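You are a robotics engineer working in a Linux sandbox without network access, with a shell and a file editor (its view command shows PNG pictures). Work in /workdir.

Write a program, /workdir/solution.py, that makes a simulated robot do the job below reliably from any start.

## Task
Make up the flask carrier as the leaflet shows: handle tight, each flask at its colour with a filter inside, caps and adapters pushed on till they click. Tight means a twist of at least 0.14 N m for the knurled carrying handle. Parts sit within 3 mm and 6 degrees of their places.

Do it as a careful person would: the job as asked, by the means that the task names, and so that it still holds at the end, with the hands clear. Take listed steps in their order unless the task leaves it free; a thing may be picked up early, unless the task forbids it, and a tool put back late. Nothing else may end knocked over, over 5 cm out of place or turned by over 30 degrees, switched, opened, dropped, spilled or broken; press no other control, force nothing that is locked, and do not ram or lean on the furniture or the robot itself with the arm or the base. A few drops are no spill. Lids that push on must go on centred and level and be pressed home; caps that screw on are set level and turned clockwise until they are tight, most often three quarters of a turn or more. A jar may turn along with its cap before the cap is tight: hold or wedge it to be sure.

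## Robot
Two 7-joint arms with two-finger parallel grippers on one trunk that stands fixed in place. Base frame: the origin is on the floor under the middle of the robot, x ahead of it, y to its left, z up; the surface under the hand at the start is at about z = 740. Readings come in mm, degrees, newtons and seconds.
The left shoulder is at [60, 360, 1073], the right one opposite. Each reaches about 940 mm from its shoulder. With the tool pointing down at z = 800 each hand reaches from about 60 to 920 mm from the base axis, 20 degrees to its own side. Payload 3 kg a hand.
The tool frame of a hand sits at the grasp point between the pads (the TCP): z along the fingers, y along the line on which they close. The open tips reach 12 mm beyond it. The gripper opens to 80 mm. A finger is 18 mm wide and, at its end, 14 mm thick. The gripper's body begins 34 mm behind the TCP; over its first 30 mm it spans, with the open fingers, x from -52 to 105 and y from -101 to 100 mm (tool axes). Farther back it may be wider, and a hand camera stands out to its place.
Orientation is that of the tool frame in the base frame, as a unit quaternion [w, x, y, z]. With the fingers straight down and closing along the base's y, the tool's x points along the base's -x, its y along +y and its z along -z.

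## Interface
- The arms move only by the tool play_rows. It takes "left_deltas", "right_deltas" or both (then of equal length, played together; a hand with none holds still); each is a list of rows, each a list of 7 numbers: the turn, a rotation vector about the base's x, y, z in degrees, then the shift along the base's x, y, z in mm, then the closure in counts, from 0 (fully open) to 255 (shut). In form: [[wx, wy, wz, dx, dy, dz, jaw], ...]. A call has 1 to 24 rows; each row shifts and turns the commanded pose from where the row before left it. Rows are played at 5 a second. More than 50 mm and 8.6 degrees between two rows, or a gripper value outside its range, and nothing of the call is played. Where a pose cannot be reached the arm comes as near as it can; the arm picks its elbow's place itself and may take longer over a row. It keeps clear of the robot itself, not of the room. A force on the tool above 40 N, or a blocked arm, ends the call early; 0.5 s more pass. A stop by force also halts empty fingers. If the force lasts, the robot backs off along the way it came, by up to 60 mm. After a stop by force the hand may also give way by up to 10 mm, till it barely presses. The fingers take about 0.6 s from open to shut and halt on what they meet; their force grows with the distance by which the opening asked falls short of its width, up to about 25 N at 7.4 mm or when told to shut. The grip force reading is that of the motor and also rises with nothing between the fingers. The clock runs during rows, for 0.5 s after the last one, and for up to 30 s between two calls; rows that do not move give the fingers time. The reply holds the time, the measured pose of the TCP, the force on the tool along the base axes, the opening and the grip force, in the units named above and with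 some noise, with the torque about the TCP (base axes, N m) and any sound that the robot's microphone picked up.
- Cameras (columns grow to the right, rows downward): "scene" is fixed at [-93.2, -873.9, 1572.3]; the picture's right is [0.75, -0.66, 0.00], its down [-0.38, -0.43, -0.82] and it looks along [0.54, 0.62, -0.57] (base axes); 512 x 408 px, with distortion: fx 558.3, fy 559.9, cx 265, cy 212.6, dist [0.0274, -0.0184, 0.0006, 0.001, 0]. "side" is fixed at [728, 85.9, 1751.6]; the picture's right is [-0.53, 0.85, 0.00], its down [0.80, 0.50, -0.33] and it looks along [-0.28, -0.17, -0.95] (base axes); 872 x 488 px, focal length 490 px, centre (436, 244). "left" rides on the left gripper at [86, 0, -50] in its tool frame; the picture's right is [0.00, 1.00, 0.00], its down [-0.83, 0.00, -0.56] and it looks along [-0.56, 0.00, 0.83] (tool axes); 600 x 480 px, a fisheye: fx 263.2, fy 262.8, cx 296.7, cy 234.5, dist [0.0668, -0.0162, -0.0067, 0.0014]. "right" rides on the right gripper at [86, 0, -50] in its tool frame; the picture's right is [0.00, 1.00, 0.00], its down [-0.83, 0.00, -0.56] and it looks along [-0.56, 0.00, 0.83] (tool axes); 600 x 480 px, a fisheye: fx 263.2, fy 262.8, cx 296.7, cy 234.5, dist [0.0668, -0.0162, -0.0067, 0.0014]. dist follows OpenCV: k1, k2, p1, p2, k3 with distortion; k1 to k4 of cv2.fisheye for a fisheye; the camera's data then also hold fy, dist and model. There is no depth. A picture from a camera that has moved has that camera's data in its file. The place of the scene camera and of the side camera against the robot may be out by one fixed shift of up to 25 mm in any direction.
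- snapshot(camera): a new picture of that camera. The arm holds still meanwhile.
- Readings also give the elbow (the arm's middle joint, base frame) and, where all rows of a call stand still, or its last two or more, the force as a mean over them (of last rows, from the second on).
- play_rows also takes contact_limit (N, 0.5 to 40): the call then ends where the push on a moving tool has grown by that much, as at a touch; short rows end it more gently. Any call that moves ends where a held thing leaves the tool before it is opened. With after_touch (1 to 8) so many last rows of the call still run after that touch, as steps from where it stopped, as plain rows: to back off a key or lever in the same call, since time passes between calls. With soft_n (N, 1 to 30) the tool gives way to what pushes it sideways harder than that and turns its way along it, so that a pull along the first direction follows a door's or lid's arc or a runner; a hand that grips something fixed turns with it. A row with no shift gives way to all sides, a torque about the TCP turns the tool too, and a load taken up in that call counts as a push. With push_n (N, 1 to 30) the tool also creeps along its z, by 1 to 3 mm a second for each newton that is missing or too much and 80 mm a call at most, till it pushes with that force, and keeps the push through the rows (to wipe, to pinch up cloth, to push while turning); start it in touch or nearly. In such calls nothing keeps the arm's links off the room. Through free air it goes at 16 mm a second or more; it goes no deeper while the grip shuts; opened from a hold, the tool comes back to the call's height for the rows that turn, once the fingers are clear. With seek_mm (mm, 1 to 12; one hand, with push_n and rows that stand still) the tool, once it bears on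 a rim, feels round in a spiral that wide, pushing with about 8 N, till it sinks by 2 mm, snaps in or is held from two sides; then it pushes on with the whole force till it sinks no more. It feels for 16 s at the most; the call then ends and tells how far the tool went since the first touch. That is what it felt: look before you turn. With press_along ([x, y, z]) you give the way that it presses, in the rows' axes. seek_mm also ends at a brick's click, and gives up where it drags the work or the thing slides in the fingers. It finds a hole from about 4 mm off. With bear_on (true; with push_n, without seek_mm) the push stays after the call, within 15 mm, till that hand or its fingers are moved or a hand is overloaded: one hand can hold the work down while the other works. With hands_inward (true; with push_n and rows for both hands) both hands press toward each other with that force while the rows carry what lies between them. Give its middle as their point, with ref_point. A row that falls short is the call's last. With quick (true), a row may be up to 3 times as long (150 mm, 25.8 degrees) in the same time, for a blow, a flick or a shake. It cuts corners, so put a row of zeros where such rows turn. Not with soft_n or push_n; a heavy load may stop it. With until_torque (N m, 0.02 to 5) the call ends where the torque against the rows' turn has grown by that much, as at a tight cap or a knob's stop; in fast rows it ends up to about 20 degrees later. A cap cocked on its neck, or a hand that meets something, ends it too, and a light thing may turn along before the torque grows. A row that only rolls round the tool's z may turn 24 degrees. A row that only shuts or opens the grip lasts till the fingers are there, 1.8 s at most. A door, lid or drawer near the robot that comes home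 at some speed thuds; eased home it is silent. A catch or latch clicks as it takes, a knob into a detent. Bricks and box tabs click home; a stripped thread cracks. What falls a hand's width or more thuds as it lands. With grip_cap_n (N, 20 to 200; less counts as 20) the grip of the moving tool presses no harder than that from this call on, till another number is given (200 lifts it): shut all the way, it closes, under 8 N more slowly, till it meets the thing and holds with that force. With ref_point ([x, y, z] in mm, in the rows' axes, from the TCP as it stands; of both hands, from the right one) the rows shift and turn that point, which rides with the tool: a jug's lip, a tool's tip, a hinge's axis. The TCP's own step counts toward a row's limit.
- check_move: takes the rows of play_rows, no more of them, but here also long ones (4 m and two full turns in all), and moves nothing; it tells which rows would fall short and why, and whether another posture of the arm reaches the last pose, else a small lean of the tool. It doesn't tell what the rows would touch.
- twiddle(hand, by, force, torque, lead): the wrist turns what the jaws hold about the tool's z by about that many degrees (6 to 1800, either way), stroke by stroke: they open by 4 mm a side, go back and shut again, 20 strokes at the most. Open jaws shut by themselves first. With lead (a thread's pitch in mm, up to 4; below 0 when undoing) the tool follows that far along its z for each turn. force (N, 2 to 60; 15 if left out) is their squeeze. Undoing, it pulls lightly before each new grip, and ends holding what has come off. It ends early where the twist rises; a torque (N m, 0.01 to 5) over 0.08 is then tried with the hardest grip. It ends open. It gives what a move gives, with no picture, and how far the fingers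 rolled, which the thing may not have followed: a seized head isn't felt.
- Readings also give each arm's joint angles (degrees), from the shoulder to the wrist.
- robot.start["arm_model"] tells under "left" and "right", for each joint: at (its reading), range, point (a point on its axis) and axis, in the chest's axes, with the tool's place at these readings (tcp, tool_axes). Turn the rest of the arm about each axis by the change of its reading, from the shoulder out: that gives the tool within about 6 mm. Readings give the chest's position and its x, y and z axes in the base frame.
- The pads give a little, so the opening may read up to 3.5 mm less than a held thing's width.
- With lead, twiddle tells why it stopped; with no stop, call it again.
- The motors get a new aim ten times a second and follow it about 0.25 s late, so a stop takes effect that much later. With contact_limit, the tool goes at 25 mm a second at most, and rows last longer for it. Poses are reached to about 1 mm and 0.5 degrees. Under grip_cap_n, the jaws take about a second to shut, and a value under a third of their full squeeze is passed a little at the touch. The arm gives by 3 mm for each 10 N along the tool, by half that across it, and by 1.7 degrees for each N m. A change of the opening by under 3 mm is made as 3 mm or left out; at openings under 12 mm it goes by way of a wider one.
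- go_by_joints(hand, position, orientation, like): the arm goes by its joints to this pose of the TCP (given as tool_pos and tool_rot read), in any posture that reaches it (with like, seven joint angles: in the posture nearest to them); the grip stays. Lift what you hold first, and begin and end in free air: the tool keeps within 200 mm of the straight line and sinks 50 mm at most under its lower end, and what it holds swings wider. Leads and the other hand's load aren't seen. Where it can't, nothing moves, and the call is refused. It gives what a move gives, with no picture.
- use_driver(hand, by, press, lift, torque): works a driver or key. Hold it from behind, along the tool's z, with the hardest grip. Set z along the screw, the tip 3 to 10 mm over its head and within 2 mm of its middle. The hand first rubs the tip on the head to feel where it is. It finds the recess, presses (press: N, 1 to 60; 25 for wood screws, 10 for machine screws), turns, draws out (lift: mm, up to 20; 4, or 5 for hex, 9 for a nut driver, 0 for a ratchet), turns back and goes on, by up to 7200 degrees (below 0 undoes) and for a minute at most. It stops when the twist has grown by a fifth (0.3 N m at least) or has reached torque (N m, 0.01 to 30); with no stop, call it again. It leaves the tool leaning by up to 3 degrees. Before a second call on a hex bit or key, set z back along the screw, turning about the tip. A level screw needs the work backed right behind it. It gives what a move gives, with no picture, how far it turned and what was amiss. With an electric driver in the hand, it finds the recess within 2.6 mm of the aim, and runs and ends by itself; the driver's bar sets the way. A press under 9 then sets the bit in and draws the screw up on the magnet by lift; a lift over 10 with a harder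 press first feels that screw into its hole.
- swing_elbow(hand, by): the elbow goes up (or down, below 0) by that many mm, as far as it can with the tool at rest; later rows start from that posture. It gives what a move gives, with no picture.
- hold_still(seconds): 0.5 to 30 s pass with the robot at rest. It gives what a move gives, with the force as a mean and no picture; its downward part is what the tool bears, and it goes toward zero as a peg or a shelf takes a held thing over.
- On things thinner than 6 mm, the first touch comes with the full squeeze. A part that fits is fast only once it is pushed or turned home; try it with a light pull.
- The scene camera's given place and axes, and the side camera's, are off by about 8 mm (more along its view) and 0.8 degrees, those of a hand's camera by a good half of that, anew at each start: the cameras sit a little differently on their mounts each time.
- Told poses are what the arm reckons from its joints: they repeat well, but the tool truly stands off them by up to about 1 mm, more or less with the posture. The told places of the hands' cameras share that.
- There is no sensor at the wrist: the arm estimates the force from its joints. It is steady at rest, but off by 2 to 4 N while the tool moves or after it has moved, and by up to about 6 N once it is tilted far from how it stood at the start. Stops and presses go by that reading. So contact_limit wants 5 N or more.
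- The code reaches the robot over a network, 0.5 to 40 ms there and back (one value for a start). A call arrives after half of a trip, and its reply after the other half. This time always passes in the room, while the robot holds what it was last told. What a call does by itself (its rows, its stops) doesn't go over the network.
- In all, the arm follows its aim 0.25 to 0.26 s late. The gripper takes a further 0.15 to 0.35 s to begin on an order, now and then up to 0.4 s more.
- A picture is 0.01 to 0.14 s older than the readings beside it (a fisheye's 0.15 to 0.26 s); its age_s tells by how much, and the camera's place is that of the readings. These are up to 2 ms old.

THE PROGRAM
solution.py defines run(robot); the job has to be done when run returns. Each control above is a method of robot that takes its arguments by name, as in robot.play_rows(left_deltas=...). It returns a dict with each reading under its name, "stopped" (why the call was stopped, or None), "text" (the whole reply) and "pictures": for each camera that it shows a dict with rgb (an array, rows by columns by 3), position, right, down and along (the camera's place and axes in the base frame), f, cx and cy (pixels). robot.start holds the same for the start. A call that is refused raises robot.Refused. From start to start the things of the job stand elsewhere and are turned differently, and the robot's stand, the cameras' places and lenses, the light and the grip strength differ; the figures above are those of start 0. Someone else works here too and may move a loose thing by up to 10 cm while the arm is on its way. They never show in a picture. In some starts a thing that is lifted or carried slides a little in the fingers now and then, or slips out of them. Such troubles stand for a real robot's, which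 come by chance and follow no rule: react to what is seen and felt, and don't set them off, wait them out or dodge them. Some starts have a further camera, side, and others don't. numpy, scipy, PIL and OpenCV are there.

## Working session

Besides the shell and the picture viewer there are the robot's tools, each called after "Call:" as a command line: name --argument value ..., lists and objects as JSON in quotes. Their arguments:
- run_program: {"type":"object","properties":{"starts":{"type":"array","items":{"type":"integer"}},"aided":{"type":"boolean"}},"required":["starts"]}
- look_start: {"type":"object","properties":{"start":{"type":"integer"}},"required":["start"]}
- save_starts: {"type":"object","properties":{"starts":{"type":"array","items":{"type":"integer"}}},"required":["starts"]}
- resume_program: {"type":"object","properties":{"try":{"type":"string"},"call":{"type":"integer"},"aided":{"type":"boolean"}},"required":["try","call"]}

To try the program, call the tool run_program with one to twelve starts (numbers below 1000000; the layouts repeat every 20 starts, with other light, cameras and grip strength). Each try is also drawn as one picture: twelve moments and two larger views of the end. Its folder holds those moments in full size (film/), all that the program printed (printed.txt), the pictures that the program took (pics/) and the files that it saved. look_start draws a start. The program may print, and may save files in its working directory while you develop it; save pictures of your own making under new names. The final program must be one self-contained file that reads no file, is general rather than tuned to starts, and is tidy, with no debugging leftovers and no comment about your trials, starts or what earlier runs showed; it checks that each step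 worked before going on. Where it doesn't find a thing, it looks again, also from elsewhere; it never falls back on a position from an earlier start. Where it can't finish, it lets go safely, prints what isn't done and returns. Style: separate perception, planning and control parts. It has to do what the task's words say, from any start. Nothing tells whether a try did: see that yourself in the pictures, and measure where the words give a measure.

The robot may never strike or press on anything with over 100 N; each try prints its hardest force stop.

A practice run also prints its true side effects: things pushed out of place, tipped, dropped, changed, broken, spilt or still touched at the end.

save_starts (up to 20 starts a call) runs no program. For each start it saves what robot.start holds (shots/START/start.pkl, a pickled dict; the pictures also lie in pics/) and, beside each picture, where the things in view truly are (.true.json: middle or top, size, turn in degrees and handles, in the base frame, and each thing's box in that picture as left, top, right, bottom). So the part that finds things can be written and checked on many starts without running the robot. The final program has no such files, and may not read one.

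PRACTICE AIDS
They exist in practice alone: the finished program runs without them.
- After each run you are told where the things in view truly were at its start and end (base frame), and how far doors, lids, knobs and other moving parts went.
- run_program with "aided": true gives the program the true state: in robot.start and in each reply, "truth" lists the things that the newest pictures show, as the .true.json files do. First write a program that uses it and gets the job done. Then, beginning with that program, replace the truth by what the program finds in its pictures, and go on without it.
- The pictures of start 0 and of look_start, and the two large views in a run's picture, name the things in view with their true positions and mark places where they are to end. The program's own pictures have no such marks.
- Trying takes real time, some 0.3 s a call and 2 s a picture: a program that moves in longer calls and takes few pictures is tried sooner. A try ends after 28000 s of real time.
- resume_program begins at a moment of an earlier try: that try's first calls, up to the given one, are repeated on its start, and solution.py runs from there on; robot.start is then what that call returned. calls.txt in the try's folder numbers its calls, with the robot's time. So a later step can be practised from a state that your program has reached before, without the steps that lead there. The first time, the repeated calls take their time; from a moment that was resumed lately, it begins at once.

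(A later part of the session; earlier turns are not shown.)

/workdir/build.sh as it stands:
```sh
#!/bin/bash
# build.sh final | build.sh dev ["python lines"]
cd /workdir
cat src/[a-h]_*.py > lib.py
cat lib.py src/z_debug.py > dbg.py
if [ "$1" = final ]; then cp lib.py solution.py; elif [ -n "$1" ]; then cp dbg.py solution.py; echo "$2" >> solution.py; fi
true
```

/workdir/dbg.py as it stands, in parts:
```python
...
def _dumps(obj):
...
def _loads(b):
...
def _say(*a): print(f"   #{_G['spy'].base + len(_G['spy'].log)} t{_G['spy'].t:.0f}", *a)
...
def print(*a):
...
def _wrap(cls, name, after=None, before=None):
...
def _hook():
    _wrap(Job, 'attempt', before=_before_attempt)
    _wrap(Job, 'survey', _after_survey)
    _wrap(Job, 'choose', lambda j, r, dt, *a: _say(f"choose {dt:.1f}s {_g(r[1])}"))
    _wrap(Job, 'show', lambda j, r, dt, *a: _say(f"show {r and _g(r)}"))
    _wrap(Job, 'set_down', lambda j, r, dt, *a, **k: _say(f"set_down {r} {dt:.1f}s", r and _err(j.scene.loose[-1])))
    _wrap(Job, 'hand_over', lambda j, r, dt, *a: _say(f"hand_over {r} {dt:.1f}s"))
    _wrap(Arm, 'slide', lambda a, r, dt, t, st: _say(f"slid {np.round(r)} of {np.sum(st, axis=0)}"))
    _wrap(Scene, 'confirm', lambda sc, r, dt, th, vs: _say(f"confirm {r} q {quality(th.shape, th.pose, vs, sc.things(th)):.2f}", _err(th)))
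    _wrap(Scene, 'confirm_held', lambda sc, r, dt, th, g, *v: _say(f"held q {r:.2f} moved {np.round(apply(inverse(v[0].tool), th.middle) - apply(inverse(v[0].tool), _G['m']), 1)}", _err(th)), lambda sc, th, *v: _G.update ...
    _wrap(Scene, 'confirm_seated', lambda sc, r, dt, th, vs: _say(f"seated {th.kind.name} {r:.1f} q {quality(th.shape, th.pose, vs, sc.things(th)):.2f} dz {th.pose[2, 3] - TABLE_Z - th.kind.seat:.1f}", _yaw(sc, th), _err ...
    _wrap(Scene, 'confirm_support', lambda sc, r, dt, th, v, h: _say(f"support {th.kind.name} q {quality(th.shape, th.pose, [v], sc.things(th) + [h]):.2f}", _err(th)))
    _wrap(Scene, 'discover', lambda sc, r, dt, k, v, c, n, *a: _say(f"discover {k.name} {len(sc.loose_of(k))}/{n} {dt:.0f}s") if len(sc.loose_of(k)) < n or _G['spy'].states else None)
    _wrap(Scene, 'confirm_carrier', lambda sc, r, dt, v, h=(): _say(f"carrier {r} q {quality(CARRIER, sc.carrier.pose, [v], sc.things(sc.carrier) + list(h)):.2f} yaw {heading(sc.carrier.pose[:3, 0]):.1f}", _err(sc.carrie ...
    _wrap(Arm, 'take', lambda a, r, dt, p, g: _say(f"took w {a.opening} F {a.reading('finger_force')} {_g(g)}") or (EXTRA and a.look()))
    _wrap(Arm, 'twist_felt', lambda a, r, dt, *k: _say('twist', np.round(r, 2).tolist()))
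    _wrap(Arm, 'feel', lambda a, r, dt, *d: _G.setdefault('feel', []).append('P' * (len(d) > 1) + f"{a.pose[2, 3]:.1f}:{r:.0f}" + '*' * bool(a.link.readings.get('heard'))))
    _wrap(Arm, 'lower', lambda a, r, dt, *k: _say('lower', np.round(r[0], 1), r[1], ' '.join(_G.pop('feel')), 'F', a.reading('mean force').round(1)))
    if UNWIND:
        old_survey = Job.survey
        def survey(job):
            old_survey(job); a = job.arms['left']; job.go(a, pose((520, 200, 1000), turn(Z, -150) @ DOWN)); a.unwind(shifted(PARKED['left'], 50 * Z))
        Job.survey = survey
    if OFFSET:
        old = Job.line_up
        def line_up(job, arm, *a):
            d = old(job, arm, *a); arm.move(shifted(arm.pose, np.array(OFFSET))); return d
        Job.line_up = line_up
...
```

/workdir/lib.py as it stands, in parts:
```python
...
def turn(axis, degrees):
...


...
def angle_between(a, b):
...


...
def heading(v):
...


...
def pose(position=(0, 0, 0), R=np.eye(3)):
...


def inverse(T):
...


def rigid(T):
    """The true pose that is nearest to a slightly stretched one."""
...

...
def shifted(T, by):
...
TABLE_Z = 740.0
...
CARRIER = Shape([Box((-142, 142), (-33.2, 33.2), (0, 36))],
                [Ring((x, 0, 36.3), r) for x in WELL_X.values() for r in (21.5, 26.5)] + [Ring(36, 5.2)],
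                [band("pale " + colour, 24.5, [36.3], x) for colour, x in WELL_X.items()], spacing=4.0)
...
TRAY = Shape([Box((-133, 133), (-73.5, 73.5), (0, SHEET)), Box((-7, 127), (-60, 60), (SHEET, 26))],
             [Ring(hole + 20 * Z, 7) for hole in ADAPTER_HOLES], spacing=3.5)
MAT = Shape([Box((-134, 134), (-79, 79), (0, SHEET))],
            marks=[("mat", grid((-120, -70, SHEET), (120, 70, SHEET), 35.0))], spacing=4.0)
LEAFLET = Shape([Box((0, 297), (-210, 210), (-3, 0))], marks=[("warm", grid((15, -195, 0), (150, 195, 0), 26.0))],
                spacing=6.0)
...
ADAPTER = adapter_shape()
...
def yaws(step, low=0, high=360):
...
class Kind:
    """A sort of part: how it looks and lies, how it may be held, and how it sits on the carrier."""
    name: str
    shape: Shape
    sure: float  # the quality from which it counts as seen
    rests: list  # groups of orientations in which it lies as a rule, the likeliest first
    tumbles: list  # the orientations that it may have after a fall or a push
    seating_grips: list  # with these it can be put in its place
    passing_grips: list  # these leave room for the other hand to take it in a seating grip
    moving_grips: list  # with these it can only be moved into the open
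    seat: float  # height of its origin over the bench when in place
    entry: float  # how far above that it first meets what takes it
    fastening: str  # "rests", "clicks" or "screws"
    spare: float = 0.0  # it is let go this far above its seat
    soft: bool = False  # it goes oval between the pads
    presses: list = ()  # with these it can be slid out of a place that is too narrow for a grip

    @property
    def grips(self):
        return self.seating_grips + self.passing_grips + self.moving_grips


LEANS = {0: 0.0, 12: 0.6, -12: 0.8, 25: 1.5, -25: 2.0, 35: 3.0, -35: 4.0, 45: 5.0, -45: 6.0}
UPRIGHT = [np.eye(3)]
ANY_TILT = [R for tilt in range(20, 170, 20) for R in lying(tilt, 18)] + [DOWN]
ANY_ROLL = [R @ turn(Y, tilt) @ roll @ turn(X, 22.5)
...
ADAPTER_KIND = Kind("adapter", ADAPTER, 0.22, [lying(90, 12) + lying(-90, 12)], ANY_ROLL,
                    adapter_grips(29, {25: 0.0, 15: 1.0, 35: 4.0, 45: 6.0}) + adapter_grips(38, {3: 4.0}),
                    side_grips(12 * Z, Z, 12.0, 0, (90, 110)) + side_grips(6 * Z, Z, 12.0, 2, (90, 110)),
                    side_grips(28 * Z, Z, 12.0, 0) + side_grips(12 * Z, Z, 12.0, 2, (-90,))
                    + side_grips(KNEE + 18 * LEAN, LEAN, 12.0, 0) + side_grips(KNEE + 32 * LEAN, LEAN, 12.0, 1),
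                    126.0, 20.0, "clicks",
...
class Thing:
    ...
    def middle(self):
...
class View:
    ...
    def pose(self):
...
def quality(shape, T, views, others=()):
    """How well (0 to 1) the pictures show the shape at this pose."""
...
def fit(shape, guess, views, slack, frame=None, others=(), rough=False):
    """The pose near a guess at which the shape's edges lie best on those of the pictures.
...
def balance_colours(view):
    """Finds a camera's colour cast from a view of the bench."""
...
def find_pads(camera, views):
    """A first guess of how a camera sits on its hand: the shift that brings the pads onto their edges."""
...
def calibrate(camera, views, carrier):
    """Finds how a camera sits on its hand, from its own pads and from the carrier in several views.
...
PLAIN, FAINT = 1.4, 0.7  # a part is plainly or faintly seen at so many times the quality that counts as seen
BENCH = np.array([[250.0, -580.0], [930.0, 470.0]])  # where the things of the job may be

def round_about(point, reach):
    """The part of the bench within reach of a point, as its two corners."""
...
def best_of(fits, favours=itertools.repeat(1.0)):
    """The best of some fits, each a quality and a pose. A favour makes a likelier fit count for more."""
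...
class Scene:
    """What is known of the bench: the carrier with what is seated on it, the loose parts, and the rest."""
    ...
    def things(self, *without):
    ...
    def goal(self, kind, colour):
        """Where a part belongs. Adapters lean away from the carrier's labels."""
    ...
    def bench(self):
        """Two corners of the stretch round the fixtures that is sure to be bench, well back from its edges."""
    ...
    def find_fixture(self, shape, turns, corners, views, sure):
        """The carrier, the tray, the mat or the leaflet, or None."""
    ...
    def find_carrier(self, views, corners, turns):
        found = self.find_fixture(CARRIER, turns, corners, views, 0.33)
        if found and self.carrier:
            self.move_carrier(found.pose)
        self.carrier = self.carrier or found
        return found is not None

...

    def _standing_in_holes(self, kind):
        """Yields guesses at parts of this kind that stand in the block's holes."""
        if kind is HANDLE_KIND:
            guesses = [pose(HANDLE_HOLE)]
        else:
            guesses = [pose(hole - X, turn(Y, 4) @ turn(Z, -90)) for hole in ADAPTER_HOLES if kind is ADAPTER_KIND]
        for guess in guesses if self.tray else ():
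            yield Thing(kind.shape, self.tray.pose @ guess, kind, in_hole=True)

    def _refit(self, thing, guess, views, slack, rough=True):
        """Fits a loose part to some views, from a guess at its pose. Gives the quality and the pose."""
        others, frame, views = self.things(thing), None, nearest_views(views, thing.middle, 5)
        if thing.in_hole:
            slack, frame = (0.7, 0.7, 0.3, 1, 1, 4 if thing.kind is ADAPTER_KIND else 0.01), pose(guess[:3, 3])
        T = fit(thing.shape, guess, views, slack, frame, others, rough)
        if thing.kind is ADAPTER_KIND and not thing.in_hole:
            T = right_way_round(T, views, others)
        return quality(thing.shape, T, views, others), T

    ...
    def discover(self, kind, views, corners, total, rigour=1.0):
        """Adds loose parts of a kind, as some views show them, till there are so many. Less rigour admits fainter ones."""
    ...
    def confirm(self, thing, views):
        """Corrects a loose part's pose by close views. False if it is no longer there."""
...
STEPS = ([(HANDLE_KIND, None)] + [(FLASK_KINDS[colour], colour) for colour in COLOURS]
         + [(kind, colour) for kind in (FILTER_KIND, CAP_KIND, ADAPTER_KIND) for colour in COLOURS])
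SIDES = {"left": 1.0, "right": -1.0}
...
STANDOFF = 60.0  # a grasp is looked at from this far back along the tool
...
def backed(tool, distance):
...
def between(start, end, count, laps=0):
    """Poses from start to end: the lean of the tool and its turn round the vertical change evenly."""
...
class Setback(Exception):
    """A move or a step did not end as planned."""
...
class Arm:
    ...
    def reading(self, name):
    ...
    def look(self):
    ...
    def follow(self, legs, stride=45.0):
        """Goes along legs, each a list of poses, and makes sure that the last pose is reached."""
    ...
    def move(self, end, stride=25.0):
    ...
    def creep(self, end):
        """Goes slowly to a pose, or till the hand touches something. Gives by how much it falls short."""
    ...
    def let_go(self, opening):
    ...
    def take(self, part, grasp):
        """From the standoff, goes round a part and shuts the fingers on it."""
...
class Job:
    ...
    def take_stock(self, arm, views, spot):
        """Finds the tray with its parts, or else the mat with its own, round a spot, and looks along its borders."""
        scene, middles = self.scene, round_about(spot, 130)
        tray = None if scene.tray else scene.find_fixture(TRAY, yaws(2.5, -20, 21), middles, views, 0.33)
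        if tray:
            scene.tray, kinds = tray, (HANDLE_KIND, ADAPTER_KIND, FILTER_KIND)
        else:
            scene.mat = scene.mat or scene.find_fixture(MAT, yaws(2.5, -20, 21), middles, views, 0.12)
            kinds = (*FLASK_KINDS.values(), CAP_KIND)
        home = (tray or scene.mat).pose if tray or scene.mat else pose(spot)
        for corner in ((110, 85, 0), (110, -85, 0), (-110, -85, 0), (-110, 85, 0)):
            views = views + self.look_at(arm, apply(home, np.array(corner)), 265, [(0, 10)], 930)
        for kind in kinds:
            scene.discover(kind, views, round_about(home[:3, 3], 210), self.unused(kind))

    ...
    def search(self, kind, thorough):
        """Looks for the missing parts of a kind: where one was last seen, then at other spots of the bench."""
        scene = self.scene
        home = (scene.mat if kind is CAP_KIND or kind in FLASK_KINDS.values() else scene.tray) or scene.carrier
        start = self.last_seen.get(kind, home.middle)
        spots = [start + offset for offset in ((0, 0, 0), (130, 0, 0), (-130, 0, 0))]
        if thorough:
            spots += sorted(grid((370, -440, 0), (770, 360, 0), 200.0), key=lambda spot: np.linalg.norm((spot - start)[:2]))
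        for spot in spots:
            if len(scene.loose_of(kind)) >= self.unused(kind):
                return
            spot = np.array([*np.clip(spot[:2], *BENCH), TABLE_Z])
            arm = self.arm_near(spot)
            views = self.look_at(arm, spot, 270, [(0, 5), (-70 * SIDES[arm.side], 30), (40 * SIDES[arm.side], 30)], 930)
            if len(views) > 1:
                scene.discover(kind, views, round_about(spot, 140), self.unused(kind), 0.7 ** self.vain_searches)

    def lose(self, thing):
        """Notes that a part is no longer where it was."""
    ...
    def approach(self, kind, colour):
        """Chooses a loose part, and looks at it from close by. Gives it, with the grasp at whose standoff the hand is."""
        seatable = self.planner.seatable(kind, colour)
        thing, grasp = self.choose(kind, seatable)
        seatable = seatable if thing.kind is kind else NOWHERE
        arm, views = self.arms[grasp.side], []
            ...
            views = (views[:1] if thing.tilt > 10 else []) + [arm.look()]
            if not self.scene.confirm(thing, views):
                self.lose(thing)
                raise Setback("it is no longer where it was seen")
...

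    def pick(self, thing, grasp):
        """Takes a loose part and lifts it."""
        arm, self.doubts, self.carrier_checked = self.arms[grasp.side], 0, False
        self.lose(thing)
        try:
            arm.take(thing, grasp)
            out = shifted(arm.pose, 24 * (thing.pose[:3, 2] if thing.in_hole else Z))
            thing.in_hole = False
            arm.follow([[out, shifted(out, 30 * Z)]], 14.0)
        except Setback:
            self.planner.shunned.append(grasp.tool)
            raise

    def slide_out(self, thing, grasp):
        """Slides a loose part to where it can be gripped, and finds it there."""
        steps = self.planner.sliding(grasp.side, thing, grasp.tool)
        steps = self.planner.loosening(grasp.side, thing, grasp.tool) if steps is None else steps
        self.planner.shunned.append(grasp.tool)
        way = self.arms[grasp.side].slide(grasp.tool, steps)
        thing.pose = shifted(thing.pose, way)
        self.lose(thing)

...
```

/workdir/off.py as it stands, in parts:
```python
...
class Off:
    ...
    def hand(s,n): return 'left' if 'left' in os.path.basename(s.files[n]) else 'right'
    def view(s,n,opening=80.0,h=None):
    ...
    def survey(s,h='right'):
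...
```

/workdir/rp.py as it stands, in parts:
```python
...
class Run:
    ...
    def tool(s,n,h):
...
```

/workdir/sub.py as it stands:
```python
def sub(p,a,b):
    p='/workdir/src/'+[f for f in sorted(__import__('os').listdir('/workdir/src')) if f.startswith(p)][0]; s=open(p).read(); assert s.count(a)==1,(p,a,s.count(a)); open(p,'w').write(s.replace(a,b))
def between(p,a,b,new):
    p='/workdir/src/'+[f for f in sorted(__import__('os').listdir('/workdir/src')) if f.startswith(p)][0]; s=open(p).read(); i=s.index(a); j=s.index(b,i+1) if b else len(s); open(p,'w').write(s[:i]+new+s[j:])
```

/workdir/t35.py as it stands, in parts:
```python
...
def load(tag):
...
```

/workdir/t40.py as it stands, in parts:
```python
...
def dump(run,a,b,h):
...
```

```bash
cd /workdir; cat > e2.py <<'EOF'
from sub import *
sub('d_', '''    def _standing_in_holes(self, kind):
''', '''    def confirm_tray(self, views, held=()):
        """Follows the tray, with what stands in its holes, if some views show that it was pushed. False if they don't show it."""
        others = self.things(self.tray) + list(held)
        seen = quality(TRAY, self.tray.pose, views, others)
        T = fit(TRAY, self.tray.pose, views, (12, 12, 0.01, 0.01, 0.01, 6), others=others, rough=True)
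        merit = quality(TRAY, T, views, others)
        if merit > max(FIXTURE_SURE, 1.5 * seen):
            change = T @ inverse(self.tray.pose)
            for thing in (self.tray, *(thing for thing in self.loose if thing.in_hole)):
                thing.pose = rigid(change @ thing.pose)
        return max(seen, merit) > FIXTURE_SURE

    def _standing_in_holes(self, kind):
''')
sub('d_', '''BENCH = np.array(''', '''FIXTURE_SURE = 0.33  # the quality from which the carrier or the tray counts as seen
BENCH = np.array(''')
sub('d_', 'found = self.find_fixture(CARRIER, turns, corners, views, 0.33)', 'found = self.find_fixture(CARRIER, turns, corners, views, FIXTURE_SURE)')
sub('g_', 'scene.find_fixture(TRAY, yaws(2.5, -20, 21), middles, views, 0.33)', 'scene.find_fixture(TRAY, yaws(2.5, -20, 21), middles, views, FIXTURE_SURE)')
EOF
python3 e2.py; ./build.sh; cat > t62.py <<'EOF'
from off import *
import copy, time
o=Off('039_start517'); sc=o.survey()
def P(T): return f"{T[:3,3]} yaw {heading(T[:3,0]):.1f} tilt {angle_between(T[:3,2],Z):.1f}"
sc.discover(ADAPTER_KIND,o.stock,round_about(sc.tray.pose[:3,3],210),4)
sc.loose=[t for t in sc.loose if t.in_hole]
for ns in ([670],[673],[688,691,694],[697],[700]):
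    s2=copy.copy(sc); s2.tray=Thing(TRAY,sc.tray.pose.copy()); s2.loose=[Thing(t.shape,t.pose.copy(),t.kind,True) for t in sc.loose]
    vs=[o.view(n,80 if n not in (697,700) else 30) for n in ns]; t=time.time()
    print(ns,s2.confirm_tray(vs),P(s2.tray.pose),round(time.time()-t,2))
    if ns[0]>=697:
        th=min(s2.loose,key=lambda t:t.middle[1]); print('   ',s2.confirm(th,vs),P(th.pose),th.middle,round(quality(ADAPTER,th.pose,vs,s2.things(th)),2))
for f,op in ((756,12),(759,12),(763,30)):
    o.files[9000]=f'runs/040_start517/pics/{f}_right.png'; v=o.view(9000,op)
    s3=copy.copy(s2); s3.tray=Thing(TRAY,s2.tray.pose.copy()); s3.loose=[]
    q0=quality(TRAY,s3.tray.pose,[v]); T=fit(TRAY, s3.tray.pose, [v], (12, 12, 0.01, 0.01, 0.01, 6), rough=True)
    print(f,round(q0,2),round(quality(TRAY,T,[v]),2),P(T),s3.confirm_tray([v]),P(s3.tray.pose))
EOF
time python3 t62.py
```

```text
[670] True [ 635.  -210.9  740. ] yaw 3.9 tilt 0.0 0.05
[673] True [ 635.  -210.9  740. ] yaw 3.9 tilt 0.0 0.05
[688, 691, 694] True [ 631.4 -222.5  740. ] yaw 6.8 tilt 0.0 0.13
[697] True [ 632.3 -223.1  740. ] yaw 7.2 tilt 0.0 0.04
    True [ 648.  -263.3  746.3] yaw -83.1 tilt 3.8 [ 668.4 -260.8  789. ] 0.37
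[700] True [ 632.6 -223.5  740. ] yaw 7.2 tilt 0.0 0.05
    True [ 648.3 -263.7  746.3] yaw -83.7 tilt 3.9 [ 668.8 -261.4  789. ] 0.4
756 0.07 0.25 [ 666.9 -249.4  740. ] yaw 4.0 tilt 0.0 False [ 632.6 -223.5  740. ] yaw 7.2 tilt 0.0
759 0.1 0.3 [ 643.3 -229.7  740. ] yaw 4.1 tilt 0.0 False [ 632.6 -223.5  740. ] yaw 7.2 tilt 0.0
763 0.11 0.54 [ 639.  -212.3  740. ] yaw 1.0 tilt 0.0 True [ 639.  -212.3  740. ] yaw 1.0 tilt 0.0
real	0m43.288s
user	0m43.077s
sys	0m0.284s
```

```bash
cd /workdir; cat > t63.py <<'EOF'
# how confirm_tray behaves on all the pictures of logged runs, with the scene as known at the start of each attempt
import sys
from rp import *
for name in sys.argv[1:]:
    R=Run(name); out=[]; holeq=[]
    bounds=[s[0] for s in R.states]+[10**9]
    for i in range(len(R.states)):
        st=dbg._loads(R.states[i][2]); sc=Scene(); vars(sc).update(st['scene'])
        ns=[n for n in R.snaps if bounds[i]<n<=bounds[i+1]][:4]
        for n in ns:
            v=R.view(n)
            if np.linalg.norm((v.tool[:3,3]-sc.tray.middle)[:2])>260: continue
            before=sc.tray.pose.copy(); others=sc.things(sc.tray)
            q=quality(TRAY,before,[v],others)
            ok=Scene.confirm_tray(sc,[v]); d=sc.tray.pose[:3,3]-before[:3,3]
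            near=[t for t in sc.loose if t.in_hole and np.linalg.norm((t.middle-v.tool[:3,3])[:2])<50 and v.tool[2,3]<950]
            if near: holeq.append(round(float(q),2))
            if d.any(): print(name,n,R.states[i][1],'moved',d[:2],f"{heading(sc.tray.pose[:3,0])-heading(before[:3,0]):.1f} q {q:.2f}->{quality(TRAY,sc.tray.pose,[v],others):.2f}",flush=True)
            out.append(ok)
    print(name,len(out),'views, shown',sum(out),'at holes',holeq,flush=True)
EOF
(timeout 280 python3 t63.py 038_start400 038_start402 038_start408 038_start411 > x1.txt 2>&1 &); timeout 280 python3 t63.py 038_start415 038_start416 038_start417 038_start419; sleep 5; cat x1.txt
```

```text
038_start415 277 filter at red moved [ 0.5 -1.3] -0.1 q 0.51->0.74
038_start415 340 filter at yellow moved [-1.1 -1.5] -0.0 q 0.45->0.73
038_start415 371 filter at green moved [ 0.7 -1.7] 0.1 q 0.44->0.70
038_start415 807 adapter at red moved [ 1.  -1.4] 0.1 q 0.42->0.81
038_start415 828 adapter at red moved [ 0.  -3.2] 0.7 q 0.30->0.68
038_start415 23 views, shown 23 at holes [0.53, 0.44, 0.49, 0.69]
038_start416 343 filter at blue moved [-1.   1.4] -0.3 q 0.22->0.36
038_start416 727 adapter at yellow moved [ 0.5 -1.8] -0.7 q 0.46->0.75
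038_start416 760 adapter at yellow moved [-0.9 -2.4] -0.8 q 0.30->0.78
038_start416 837 adapter at blue moved [-1.  -3.3] -0.6 q 0.17->0.71
038_start416 852 adapter at blue moved [0.6 2.3] 0.1 q 0.47->0.76
038_start416 880 adapter at red moved [-0.2 -3.4] -0.6 q 0.22->0.69
038_start416 893 adapter at red moved [-0.5  2. ] -0.0 q 0.47->0.80
038_start416 46 views, shown 45 at holes [0.58, 0.64, 0.64, 0.62, 0.17, 0.22]
038_start417 232 yellow flask at yellow moved [2.4 1.2] 0.2 q 0.43->0.76
038_start417 248 green flask at green moved [1.3 1.5] 0.0 q 0.42->0.79
038_start417 302 filter at blue moved [1.9 0.6] 0.0 q 0.42->0.68
038_start417 336 filter at yellow moved [-1.3 -1.6] -0.0 q 0.45->0.78
038_start417 348 filter at yellow moved [1.3 3. ] 0.2 q 0.21->0.80
038_start417 503 cap at yellow moved [0.8 1.7] 0.2 q 0.44->0.83
038_start417 505 cap at yellow moved [-1.5  2.1] 0.2 q 0.20->0.75
038_start417 532 cap at yellow moved [ 1.2 -1.4] -0.2 q 0.43->0.84
038_start417 599 adapter at red moved [-0.7 -2.5] 0.9 q 0.43->0.75
038_start417 608 adapter at red moved [-0.2 -1.5] 0.0 q 0.47->0.75
038_start417 659 adapter at red moved [-1.  -1.7] 0.1 q 0.44->0.78
038_start417 853 adapter at yellow moved [ 0.1 -2.8] 0.8 q 0.36->0.79
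038_start417 959 adapter at green moved [ 1.2 -1.5] 0.6 q 0.53->0.80
038_start417 965 adapter at green moved [-1.8  0.6] -0.2 q 0.53->0.79
038_start417 71 views, shown 70 at holes [0.6, 0.47, 0.64]
038_start419 288 filter at red moved [-0.2  2.2] -0.6 q 0.32->0.54
038_start419 375 filter at green moved [ 0.8 -1.1] 0.0 q 0.48->0.73
038_start419 450 cap at red moved [0.3 2. ] -0.1 q 0.39->0.65
038_start419 809 adapter at blue moved [-0.7 -1.5] 0.1 q 0.42->0.63
038_start419 821 adapter at blue moved [1.1 3.3] -0.0 q 0.23->0.85
038_start419 856 adapter at red moved [ 0.4 -2.2] 0.1 q 0.28->0.80
038_start419 934 adapter at red moved [-0.1  1.6] -0.1 q 0.55->0.90
038_start419 47 views, shown 45 at holes [0.65, 0.65, 0.42]
038_start400 765 adapter at blue moved [ 0.  -1.6] 0.2 q 0.39->0.72
038_start400 788 adapter at blue moved [-0.6 -1.6] 0.2 q 0.35->0.63
038_start400 51 views, shown 46 at holes [0.63, 0.6, 0.69]
038_start402 410 cap at red moved [-1.2  2.1] 0.1 q 0.45->0.76
038_start402 576 adapter at green moved [ 0.2 -1.5] 0.2 q 0.46->0.71
038_start402 841 adapter at red moved [ 0.4 -2.8] 0.4 q 0.40->0.79
038_start402 855 adapter at red moved [ 0.2 -2. ] 0.2 q 0.38->0.69
038_start402 52 views, shown 43 at holes [0.52, 0.46]
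038_start408 109 handle moved [-0.1  1.3] 0.1 q 0.47->0.74
038_start408 263 green flask at green moved [-0.8  1.9] 0.0 q 0.39->0.70
038_start408 514 cap at yellow moved [0.6 2.3] -0.1 q 0.37->0.71
038_start408 694 adapter at blue moved [0.5 2. ] -0.2 q 0.17->0.36
038_start408 857 adapter at green moved [-2.   0.5] -0.3 q 0.44->0.71
038_start408 70 views, shown 64 at holes [0.46, 0.58, 0.66, 0.59]
038_start411 161 red flask at red moved [-2.2  2.2] 0.1 q 0.46->0.73
038_start411 342 filter at yellow moved [-1.7 -1.5] -0.1 q 0.49->0.78
038_start411 601 adapter at green moved [0.1 1.1] 0.0 q 0.45->0.71
038_start411 34 views, shown 33 at holes [0.64, 0.63]
```

```bash
cd /workdir; cp src_bak_0130/*.py src/; cat > e2.py <<'EOF'
from sub import *
sub('d_', '''    def _standing_in_holes(self, kind):
''', '''    def confirm_tray(self, views, held=()):
        """Follows the tray, and what stands in its holes, where views show it pushed. False if they don't show it on the bench."""
        if self.tray is None:
            return False
        others = self.things(self.tray) + list(held)
        T = fit(TRAY, self.tray.pose, views, (12, 12, 0.01, 0.01, 0.01, 6), others=others, rough=True)
        merit, T = best_of([(quality(TRAY, U, views, others), U) for U in (self.tray.pose, T)], (1.5, 1.0))
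        if merit < 0.42:
            return False
        change = T @ inverse(self.tray.pose)
        for thing in (self.tray, *(thing for thing in self.loose if thing.in_hole)):
            thing.pose = rigid(change @ thing.pose)
        return True

    def _standing_in_holes(self, kind):
''')
sub('f_', '''    @property
    def slack(self):
''', '''    @property
    def overladen(self):
        """Whether the hand seems to bear more than any one part weighs."""
        return self.reading("wrist_force")[2] < -4.5

    @property
    def slack(self):
''')
sub('g_', '''            if len(views) > 1:
                scene.discover(''', '''            if len(views) > 1:
                scene.confirm_tray(views)
                scene.discover(''')
sub('g_', '''            if not self.scene.confirm(thing, views):
''', '''            if thing.in_hole:
                self.scene.confirm_tray(views)
            if not self.scene.confirm(thing, views):
''')
between('g_', '    def pick(self, thing, grasp):', '    def slide_out(', '''    def pick(self, thing, grasp):
        """Takes a loose part and lifts it. One that jams in its hole, so that the tray comes along, is put back."""
        arm, self.doubts, self.carrier_checked = self.arms[grasp.side], 0, False
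        self.lose(thing)
        try:
            arm.take(thing, grasp)
            gripped, from_hole, thing.in_hole = arm.pose, thing.in_hole, False
            out = shifted(gripped, 24 * (thing.pose[:3, 2] if from_hole else Z))
            arm.follow([[out, shifted(out, 30 * Z)]], 14.0)
            if from_hole and arm.overladen and not self.scene.confirm_tray([arm.look()], [thing]):
                arm.move(out, 10.0)
                arm.creep(gripped)
                arm.let_go(grasp.opening)
                arm.move(backed(arm.pose, STANDOFF))
                raise Setback("it jammed in its hole and lifted the tray")
        except Setback:
            self.planner.shunned.append(grasp.tool)
            raise

''')
sub('z_', '''    _wrap(Arm, 'take', ''', '''    _wrap(Scene, 'confirm_tray', lambda sc, r, dt, v, h=(): _say(f"tray {r} q {quality(TRAY, sc.tray.pose, v, sc.things(sc.tray) + list(h)):.2f} yaw {heading(sc.tray.pose[:3, 0]):.1f} at {sc.tray.pose[:2, 3]}"))
    _wrap(Arm, 'take', ''')
EOF
python3 e2.py; ./build.sh; awk 'length>130' lib.py | wc -l; awk 'length>130' lib.py
cat > t64.py <<'EOF'
import pickle, dbg, off
from dbg import *
from builtins import print
for n in ('Camera','View','Scene','find_pads','balance_colours','calibrate','TRAY','CARRIER'): setattr(off,n,getattr(dbg,n))
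o=off.Off('039_start517'); sc=o.survey('right'); right=o.stock
sc.leaflet=sc.find_fixture(LEAFLET,[R@turn(Y,-60) for R in yaws(5,-25,26)],sc.carrier.pose[:2,3]+np.array([[170,-230],[430,140]]),[right[3]],0.25)
sc.discover(ADAPTER_KIND,right,round_about(sc.tray.pose[:3,3],210),4); sc.loose=[t for t in sc.loose if t.in_hole]
sc.confirm_tray([o.view(n) for n in (688,691,694)])
ns=[n for n in o.snaps if o.hand(n)=='left'][:5]; ov=o.view(ns[0]); find_pads(o.cams['left'],[ov,o.view(0,h='left')]); balance_colours(ov)
vs=[o.view(n) for n in ns[1:]]; calibrate(o.cams['left'],[ov]+vs,sc.carrier.pose)
c=sc.carrier.pose[:3,3]; sc.mat=sc.find_fixture(MAT,yaws(2.5,-20,21),round_about(np.array([c[0]+10,0.8*c[1]+270,TABLE_Z]),130),vs[-3:]+[ov],0.12)
print(sc.leaflet and sc.leaflet.middle, sc.mat and sc.mat.middle, sc.tray.middle, o.cams['left'].mount[:3,3])
for k,col in STEPS[:14]: sc.seated[k,col]=Thing(k.shape,sc.goal(k,col),k)
done=set(sc.seated)
blob=dbg._dumps(dict(scene=vars(sc),job=dict(last_seen={},fastened=set(done),done=set(done),doubts=0,carrier_checked=False,vain_searches=0,vain_plans=0),
   arms={h:dict(mount=o.cams[h].mount,gains=o.cams[h].gains,jaw=255 if h=='right' else 0,part=None,grip=None,held=None) for h in SIDES}))
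old=pickle.load(open('runs/038_start417/log.pkl','rb'))['start']
pics={h:o.pic(o.d+f'/pics/000_{h}.png') for h in SIDES}
start=dict(old,pictures={h:{k:v for k,v in p.items() if k!='rgb'} for h,p in pics.items()})
pickle.dump(dict(start=start,log=[],states=[(709,'x',blob)],base=709,start_rgb={h:p['rgb'] for h,p in pics.items()}),open('runs/039_start517/log.pkl','wb'))
EOF
time python3 t64.py
./build.sh dev "RESUME=('039_start517',0)
_restore0=_restore
def _restore(job, b):
    _restore0(job, b); _G['job']=job; arm=job.arms['right']
    arm.move(shifted(arm.pose,-30*Z),10.0); arm.creep(shifted(arm.pose,np.array([-1.7,1.2,-24])))
    thing=min(job.scene.loose,key=lambda t:t.middle[1]); grasp=Grasp('right',ADAPTER_KIND.seating_grips[0],arm.pose,30.0,0)
    def take(part,g): arm.part,arm.grip,arm.held=part,g.grip,inverse(arm.pose)@part.pose
    arm.take=take
    try: job.pick(thing,grasp); print('picked', arm.reading('wrist_force'))
    except Setback as s: print('setback', s)
    del arm.take
"
```

```text
1
        """Follows the tray, and what stands in its holes, where views show it pushed. False if they don't show it on the bench."""
[934.7  46.6 869.4] [649.7 299.5 743. ] [ 631.4 -222.5  753. ] [ 2.8  0.3 -3. ]
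real	0m47.481s
user	0m47.437s
sys	0m0.231s
```

```bash
cd /workdir; tail -12 solution.py > tailcode.txt; cat > e2.py <<'EOF'
from sub import *
between('d_', '    def confirm_tray(', '    def _standing_in_holes(', '''    def confirm_tray(self, views, held=()):
        """Follows the tray, with what stands in its holes, if it was pushed. False if the views don't show it on the bench."""
        if self.tray is None:
            return False
        others, sure = self.things(self.tray) + list(held), 0.42
        T = fit(TRAY, self.tray.pose, views, (12, 12, 0.01, 0.01, 0.01, 6), others=others, rough=True)
        unmoved, moved = (quality(TRAY, U, views, others) for U in (self.tray.pose, T))
        if moved > max(sure, 1.5 * unmoved):
            change = T @ inverse(self.tray.pose)
            for thing in (self.tray, *(thing for thing in self.loose if thing.in_hole)):
                thing.pose = rigid(change @ thing.pose)
        return max(unmoved, moved) > sure

''')
EOF
python3 e2.py; ./build.sh dev "$(cat tailcode.txt)"; awk 'length>130' lib.py; tail -14 solution.py; python3 -c "import ast;ast.parse(open('solution.py').read())"
```

```text
        if _G.get('offline'): raise
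        print(traceback.format_exc())
    _say(f"end cpu {time.process_time() - t:.0f}"); _save()
RESUME=('039_start517',0)
_restore0=_restore
def _restore(job, b):
    _restore0(job, b); _G['job']=job; arm=job.arms['right']
    arm.move(shifted(arm.pose,-30*Z),10.0); arm.creep(shifted(arm.pose,np.array([-1.7,1.2,-24])))
    thing=min(job.scene.loose,key=lambda t:t.middle[1]); grasp=Grasp('right',ADAPTER_KIND.seating_grips[0],arm.pose,30.0,0)
    def take(part,g): arm.part,arm.grip,arm.held=part,g.grip,inverse(arm.pose)@part.pose
    arm.take=take
    try: job.pick(thing,grasp); print('picked', arm.reading('wrist_force'))
    except Setback as s: print('setback', s)
    del arm.take
```

Call:
resume_program --try "039_start517" --call 709 --aided false

```text
start 517: the program ran to its end; ended at 1769 s after 473 calls; force stops 0; side effects: none; picture: runs/041_start517/film.png
truly, at the start (base frame, mm): flask carrier middle [673.0, 59.0, 758.0], turned -116.0 degrees; red-taped flask middle [838.0, 387.0, 793.0], turned -21.0 degrees; white filter insert middle [529.0, -183.0, 753.0], turned -86.0 degrees; blue-taped flask middle [686.0, 342.0, 799.0], turned -90.0 degrees; white filter insert middle [534.0, -254.0, 753.0], turned -86.0 degrees; yellow-taped flask middle [752.0, 258.0, 799.0], turned -90.0 degrees; white filter insert middle [596.0, -151.0, 753.0], turned -112.0 degrees; green-taped flask middle [686.0, 258.0, 799.0], turned -90.0 degrees; white filter insert middle [607.0, -294.0, 752.0], turned -84.0 degrees; knurled carrying handle middle [748.0, -203.0, 824.0], turned -86.0 degrees; brown rubber cap middle [547.0, 392.0, 767.0], turned 27.0 degrees; angled steel adapter middle [669.0, -126.0, 753.0], turned 106.0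 degrees; brown rubber cap middle [548.0, 258.0, 769.0], turned -90.0 degrees; angled steel adapter middle [669.0, -251.0, 790.0], turned -86.0 degrees; brown rubber cap middle [616.0, 342.0, 769.0], turned -90.0 degrees; angled steel adapter middle [725.0, -163.0, 790.0], turned -86.0 degrees
truly, at the end (base frame, mm): flask carrier middle [673.0, 59.0, 758.0], turned -116.0 degrees; red-taped flask middle [721.0, 156.0, 801.0], turned 0.0 degrees; blue-taped flask middle [695.0, 102.0, 801.0], turned -160.0 degrees; yellow-taped flask middle [652.0, 17.0, 801.0], turned -57.0 degrees; green-taped flask middle [626.0, -37.0, 801.0], turned -42.0 degrees; knurled carrying handle middle [673.0, 59.0, 834.0], turned -71.0 degrees; brown rubber cap middle [626.0, -37.0, 863.0], turned -46.0 degrees; angled steel adapter middle [668.0, 8.0, 911.0], turned -119.0 degrees; brown rubber cap middle [721.0, 156.0, 863.0], turned -68.0 degrees; angled steel adapter middle [711.0, 94.0, 911.0], turned -117.0 degrees; brown rubber cap middle [695.0, 102.0, 863.0], turned -177.0 degrees; angled steel adapter middle [642.0, -45.0, 910.0], turned -115.0 degrees; brown rubber cap middle [652.0, 17.0, 863.0], turned -27.0 degrees; angled steel adapter middle [737.0, 148.0, 911.0], turned -116.0 degrees
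picked [-1.  -1.  -2.7]
adapter at blue: it has shifted in the hand
adapter at blue: it stuck 20 mm above its seat
adapter at blue: it stuck 20 mm above its seat
adapter at red: it is turned by 4 degrees
The carrier is made up.
```

```bash
cd /workdir; grep -E "tray|state|stuck|lower|shifted|stopped=[^N]|took|picked" runs/041_start517/debug.txt | cut -c1-210 | head -60; sed -n 1,200p mock.py | cut -c1-200
```

```text
picked [-1.  -1.  -2.7]
   #712 t1095 == state 0: adapter at blue
adapter at blue: it has shifted in the hand
   #718 t1104 == state 1: adapter at blue
   #788 t1227 lower 19.8 False 934.3:-2 932.2:-0 930.3:-1 930.1:2 930.0:5 930.0:6 P930.2:7 P929.9:10 P929.9:8 P930.0:8 P930.0:9 P930.0:8 P930.0:10 P930.1:8 P930.0:8 P930.0:7 P930.2:8 P929.7:8 P929.7:6 P929.8:9 
adapter at blue: it stuck 20 mm above its seat
   #790 t1229 == state 2: adapter at blue
   #860 t1352 lower 19.7 False 934.5:-1 932.5:-2 930.4:0 930.1:3 930.0:4 930.0:7 930.0:9 P929.9:10 P929.9:10 P929.8:9 P929.7:10 P929.8:9 P929.9:10 P929.9:10 P930.1:10 P930.3:10 P929.8:10 P929.8:12 P929.4:10 P92
adapter at blue: it stuck 20 mm above its seat
   #862 t1355 == state 3: adapter at blue
   #881 t1379 took w 10.9 F 31.6 left tilt 90 pt [ 0.  0. 12.] depth 0 open 26.0 yaw -76 lean 58 cost 1.4
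   #893 t1400 == state 4: adapter at blue
   #904 t1415 tray True q 0.71 yaw 0.9 at [ 638.  -211.8]
   #918 t1454 took w 11.3 F 30.6 right tilt 90 pt [ 0.  0. 12.] depth 7.5 open 30.0 yaw -45 lean 0 cost 16.9
   #939 t1479 took w 11.7 F 30.8 left tilt 25 pt [ 0.  0. 44.] depth 0.0 open 26.0 yaw -7 lean 59 cost 3.7
   #944 t1483 == state 5: adapter at blue
   #974 t1518 lower 1.2 True 934.1:2 932.1:1 930.0:-0 928.0:0 926.3:1 924.7:2 923.0:6 919.5:3 917.5:4 916.6:9 916.2:10 915.9:11 915.5:13 915.2:13 911.1:9* 911.0:12 910.9:15 910.9:16 910.9:10 F [-1.6 -1.4  9.5]
   #978 t1522 == state 6: adapter at yellow
   #998 t1551 took w 11.3 F 30.6 right tilt 90 pt [ 0.  0. 12.] depth 7.5 open 19.0 yaw 13 lean 0 cost 23.2
   #1019 t1577 took w 12.1 F 31.3 left tilt 25 pt [ 0.  0. 44.] depth 0.0 open 26.0 yaw -171 lean 62 cost 4.3
   #1024 t1582 == state 7: adapter at yellow
   #1054 t1619 lower 0.7 True 934.0:0 931.9:0 929.8:2 928.3:2 926.4:2 924.2:2 922.5:6 919.3:4 916.8:6 916.5:8 916.1:9 915.2:11 914.7:12 914.7:14 911.1:9* 910.6:11 910.4:13 910.4:15 910.4:7 F [-2.2 -1.   7. ]
   #1064 t1628 == state 8: adapter at green
   #1069 t1638 tray True q 0.65 yaw 0.9 at [ 638.  -211.8]
   #1076 t1647 took w 12.1 F 30.9 right tilt 25 pt [ 0.  0. 44.] depth 0.0 open 30.0 yaw -0 lean 21 cost 2.9
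   #1102 t1677 lower 1.4 True 932.4:-1 930.5:-2 928.2:-1 926.1:-0 924.0:-0 923.0:1 921.0:5 917.4:2 915.8:5 914.5:7 914.3:9 913.8:10 913.4:12 913.2:14 909.1:9* 909.1:11 909.0:13 908.9:15 909.0:8 F [-2.8 -0.8  7.
   #1136 t1718 == state 9: adapter at red
   #1151 t1737 took w 11.7 F 31.2 left tilt 25 pt [ 0.  0. 44.] depth 0.0 open 30.0 yaw -29 lean 25 cost 2.9
"""kinematic mock with perfect perception: python mock.py <first step> <seed|-1> names..."""
from rp import *
import time, types, copy
from t26 import advance
class World:
    Refused=Refused
    def __init__(s,R,job,out):
        s.start=R.start; s.out=out; s.job=job; s.T={h:job.arms[h].pose for h in SIDES}; s.w={h:80. for h in SIDES}; s.hold={h:None for h in SIDES}; s.t=0; s.n=0; s.warned=set(); s.rng=np.random.defaul
        sc=job.scene; s.sc=Scene(); s.sc.carrier,s.sc.tray,s.sc.mat,s.sc.leaflet=sc.carrier,sc.tray,sc.mat,sc.leaflet
        s.sc.loose=[copy.copy(t) for t in sc.loose+list(sc.seated.values())]; s.fixed=set(s.sc.loose[len(sc.loose):]); s.quiet=False; s.tight=[]
    def say(s,*a): s.out.append(f'  t{s.t:.0f} '+' '.join(map(str,a)))
    def warn(s,key,*a):
        if key not in s.warned: s.warned.add(key); s.say('!!!',key,*a)
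    def reply(s):
        r=dict(stopped=None,text='')
        for h in SIDES: r.update({h+'_tool_pos':s.T[h][:3,3],h+'_tool_rot':np.roll(Rotation.from_matrix(s.T[h][:3,:3]).as_quat(),1),h+'_gripper_width':s.w[h],h+'_mean force':[0,0,0],h+'_finger_force':
        return r
    def check(s,h):
        T=s.T[h]; mine=s.hold[h] and s.hold[h][0]
        m=s.job.arms[h].reach.margin(T)
        if m<-3: s.warn(f'reach {h}',m,T[:3,3].round())
        if s.quiet: return
        for th in s.sc.things(mine):
            if np.linalg.norm(th.middle-T[:3,3])>th.shape.reach+200: continue
            nm=th.kind.name if th.kind else 'fixture'
            g=gap(hand_boxes(s.w[h]),T,th.skin,False)
            if g<-2.0: s.warn(f'hand {h} hits {nm}',round(g,1),T[:3,3].round())
            if mine and (th.kind or th is not s.sc.tray or not mine.in_hole) and th.holds(mine.skin+Z).sum()>3: s.warn(f'{mine.kind.name} hits {nm}',th.holds(mine.skin+Z).sum(),T[:3,3].round())
        g=gap(hand_boxes(s.w[h]),T,hand_skin(s.T[other(h)],s.w[other(h)]))
        if g<-1: s.warn(f'hand {h} hits other hand or bench',g)
        if mine and mine.middle[0]<s.sc.bench()[0,0]-30 : s.warn('near edge',mine.middle.round())
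    def jaw(s,h,c):
        w=80*(1-c/255); T=s.T[h]
        if s.hold[h] and w>s.w[h]+1:
            th=s.hold[h][0]; s.hold[h]=None
            if not(s.hold[other(h)]) and th not in s.fixed: th.pose=toppled(th.shape,th.pose,s.sc.surface)
        if not s.hold[h] and c==255 and s.w[h]>1.5:
            for th in s.sc.loose:
                P=apply(inverse(T),th.skin); P=P[(abs(P[:,0])<9)&(abs(P[:,2]-2)<10)&(abs(P[:,1])<s.w[h]/2+1)]
                if len(P): s.hold[h]=(th,inverse(T)@th.pose); s.w[h]=min(np.ptp(P[:,1]),s.w[h]); s.w[h]=s.expect if abs(s.expect-s.w[h])<8 else s.w[h]; break
        if not s.hold[h]: s.w[h]=w
    def play_rows(s,**k):
        for h in SIDES:
            for row in k.get(h+'_deltas',()):
                assert np.linalg.norm(row[3:6])<=50 and np.linalg.norm(row[:3])<=8.6,row
                s.jaw(h,row[6]); s.t+=.2
                for _ in range(3):
                    s.T[h]=pose(s.T[h][:3,3]+np.array(row[3:6])/3,turn(row[:3],1/3)@s.T[h][:3,:3])
                    if s.hold[h]: s.hold[h][0].pose=s.T[h]@s.hold[h][1]
                    if any(row[:6]): s.check(h)
                if s.hold[h] and s.hold[h][0].middle[2]>900: s.hold[h][0].in_hole=False
        s.t+=.5; return s.reply()
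    def check_move(s,**k):
        for h in SIDES:
            T=s.T[h]; assert len(k.get(h+'_deltas',()))<=24
            for row in k.get(h+'_deltas',()):
                T=pose(T[:3,3]+row[3:6],turn(row[:3],1)@T[:3,:3])
                if s.job.arms[h].reach.margin(T)<-3: return dict(text=f'{h} hand would fall short')
        return dict(text='ok')
    def swing_elbow(s,**k): return s.reply()
    def hold_still(s,**k): return s.reply()
    def go_by_joints(s,hand,position,orientation,like):
        s.say('unwind',hand); s.T[hand]=pose(position,Rotation.from_quat(np.roll(orientation,-1)).as_matrix()); return s.reply()
    def near(s,thing):
        c=[t for t in s.sc.loose if t.kind is thing.kind and np.linalg.norm(t.middle-thing.middle)<30]
        return min(c,key=lambda t:np.linalg.norm(t.middle-thing.middle)) if c else None
W=None
def _confirm(sc,th,*a):
    t=W.near(th)
    if t: th.pose=t.pose.copy()
    return bool(t)
def _discover(sc,kind,views,corners,total,*a):
    for t in W.sc.loose:
        if t.kind is kind and t not in W.fixed and (t.middle[:2]>corners[0]).all() and (t.middle[:2]<corners[1]).all() and all(np.linalg.norm(t.middle-o.middle)>10 for o in sc.loose) and len(sc.loose_
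_real=Scene.discover
Scene.confirm=Scene.confirm_held=Scene.confirm_seated=_confirm; Scene.discover=_discover
Scene.confirm_carrier=Scene.confirm_support=lambda *a:True
Arm.look=lambda a:None
def _lower(a,depth,entry,lowest,force):
    W.quiet=True; a.move(shifted(a.pose,-depth*Z)); W.quiet=False; W.fixed.add(W.hold[a.side][0]); return 0.,True,14.
Arm.lower=_lower
def _screw(a): a.part=None; return True
Arm.screw_down=_screw
def _slide(a,tool,steps):
    if W.partial and W.rng.random()<0.5: steps=steps[:W.rng.integers(2,9)]
    th=min(W.sc.loose,key=lambda t:np.linalg.norm(t.skin-tool[:3,3],axis=1).min()); way=np.sum(steps,axis=0); a.move(backed(tool,STANDOFF))
    for ang in (W.rng.normal(0,15),0):
        T=toppled(th.shape,pose(tool[:3,3]+way,turn(Z,ang))@pose(-tool[:3,3])@th.pose,W.sc.surface)
        if all(o.holds(apply(T,th.shape.skin)+Z).sum()<3 for o in W.sc.things(th)): break
    th.pose=T; W.T[a.side]=shifted(backed(tool,STANDOFF),way); a.link.readings=W.reply(); W.t+=15; W.say('slid',way,'to',th.middle.round(),_swung(a.side,tool),_swung(a.side,shifted(tool,way))); return
Arm.slide=_slide
def _swung(side,T):
    cl=np.vstack([t.skin for t in W.sc.things() if t.skin[:,2].max()>830]); pb=W.job.arms[side].reach.balls(T)
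    c=cKDTree(cl).query(np.vstack([apply(T@pose(R=turn(Z,a))@inverse(T),pb[:2]) for a in (-60,-30,0,30,60)]))[0].min()-65; W.tight.append(round(c)); return f'swung {c:.0f}'
dbg._wrap(Arm,'take',lambda a,r,dt,p,g:W.say('took',p.middle.round(),g.side,g.grip.tilt,g.grip.point.round(),f'cost {g.cost:.0f}',_swung(a.side,g.tool)),lambda a,p,g:setattr(W,'expect',g.grip.width))
dbg._wrap(Job,'set_down',lambda j,r,dt,*a,**k:r and W.say('set down',j.scene.loose[-1].middle.round()))
def _print(*a):
    W.say('>>',*a); W.n+=1
    if W.n>7:
        raise Stop(a[0])
class Stop(Exception): pass
dbg.print=_print
def _slow(cls,name):
    dbg._wrap(cls,name,lambda s,r,dt,*a,**k:dt>25 and W.say('SLOW',name,round(dt)))
_slow(Planner,'plan')
def _before(j,k,c):
    pickle.dump(dbg._state(j),open(f'mk/{W.tag}.pkl','wb'))
    if time.process_time()-W.t0>700: raise Stop('cpu')
dbg._wrap(Job,'choose',before=_before)
def scatter(sc,kind,rng,p=0.8):
    for th in sc.loose_of(kind):
        if rng.random()>p: continue
        for _ in range(200):
            R=turn(Z,rng.uniform(0,360))@(turn(Y,rng.choice([90,-90]))@turn(Z,rng.choice([0,0,0,0,0,0,90,-90])) if kind in(ADAPTER_KIND,HANDLE_KIND) or rng.random()<LIE else np.eye(3))
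            c=th.middle[:2]+rng.uniform(-90,90,2); T=resting_on(th.shape,R,np.array([*c,TABLE_Z+40])); T=toppled(th.shape,T,sc.surface); t=Thing(th.shape,T,kind)
            if sc.overhang(t.skin)<35 and cKDTree(t.skin).query(np.vstack([o.skin for o in sc.things(th) if o.kind or o is sc.leaflet]))[0].min()>3 and sc.carrier.holds(t.skin).sum()<2 and (kind is AD
                th.pose,th.in_hole=T,False; break
LIE=0
def one(args):
    global W
    name,first,last,seed=args; R=Run(name); Scene.discover=_real; j=advance(R,first); Scene.discover=_discover; sc=j.scene; out=[]; t0=time.process_time()
    j.done=set(sc.seated); j.fastened=set(j.done)
    if seed>=0:
        rng=np.random.default_rng([seed,int(name.split('start')[1])%20])
        for kind in dict(STEPS[first:last]): scatter(sc,kind,rng)
    if seed<-1:
        rng=np.random.default_rng(-seed)
        for th in sc.loose:
            if th.tilt>30: th.pose=pose(th.middle+rng.normal(0,0.8,3)*(1,1,0),turn(Z,rng.normal(0,1.5)))@pose(-th.middle)@th.pose
        sc.leaflet.pose=shifted(sc.leaflet.pose,rng.normal(0,2,3)*(1,1,0))
    W=World(R,j,out); W.rng=np.random.default_rng(abs(seed)); W.partial=seed<-1; W.tag=f'{name}_{seed}'; W.t0=t0; j.link.robot=W; j.link.readings=W.reply(); ok='OK'
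    try:
        for step in j.planner.order()[first:last]:
            n=len(out); j.do_step(*step); W.warned.clear()
            if all('took' in o for o in out[n:]) and len(out)-n<=2: del out[n:]
            elif len(out)>n: out.insert(n,' '+step_name(*step))
    except (Setback,Stop) as e: ok='FAILED '+str(e)
    if ok=='OK': j.finish()
    return '\n'.join([f'== {name} seed {seed}: {ok} t {W.t:.0f} cpu {time.process_time()-t0:.0f} n {len(W.tight)} tight {[c for c in W.tight if c<5]}']+out)
ALL=['031_start200','031_start201','030_start122','031_start203','030_start124','031_start205','031_start206','031_start207','031_start208','031_start209','028_start110','030_start111','028_start112',
if __name__=='__main__':
    from multiprocessing import Pool
    cv2.setNumThreads(1)
    first,last=map(int,sys.argv[1].split(':'))
    with Pool(2) as p:
        for s in p.imap_unordered(one,[(n,first,last,int(sd)) for sd in sys.argv[2].split(',') for n in sys.argv[3:] or ALL]): print(s,flush=True)
```

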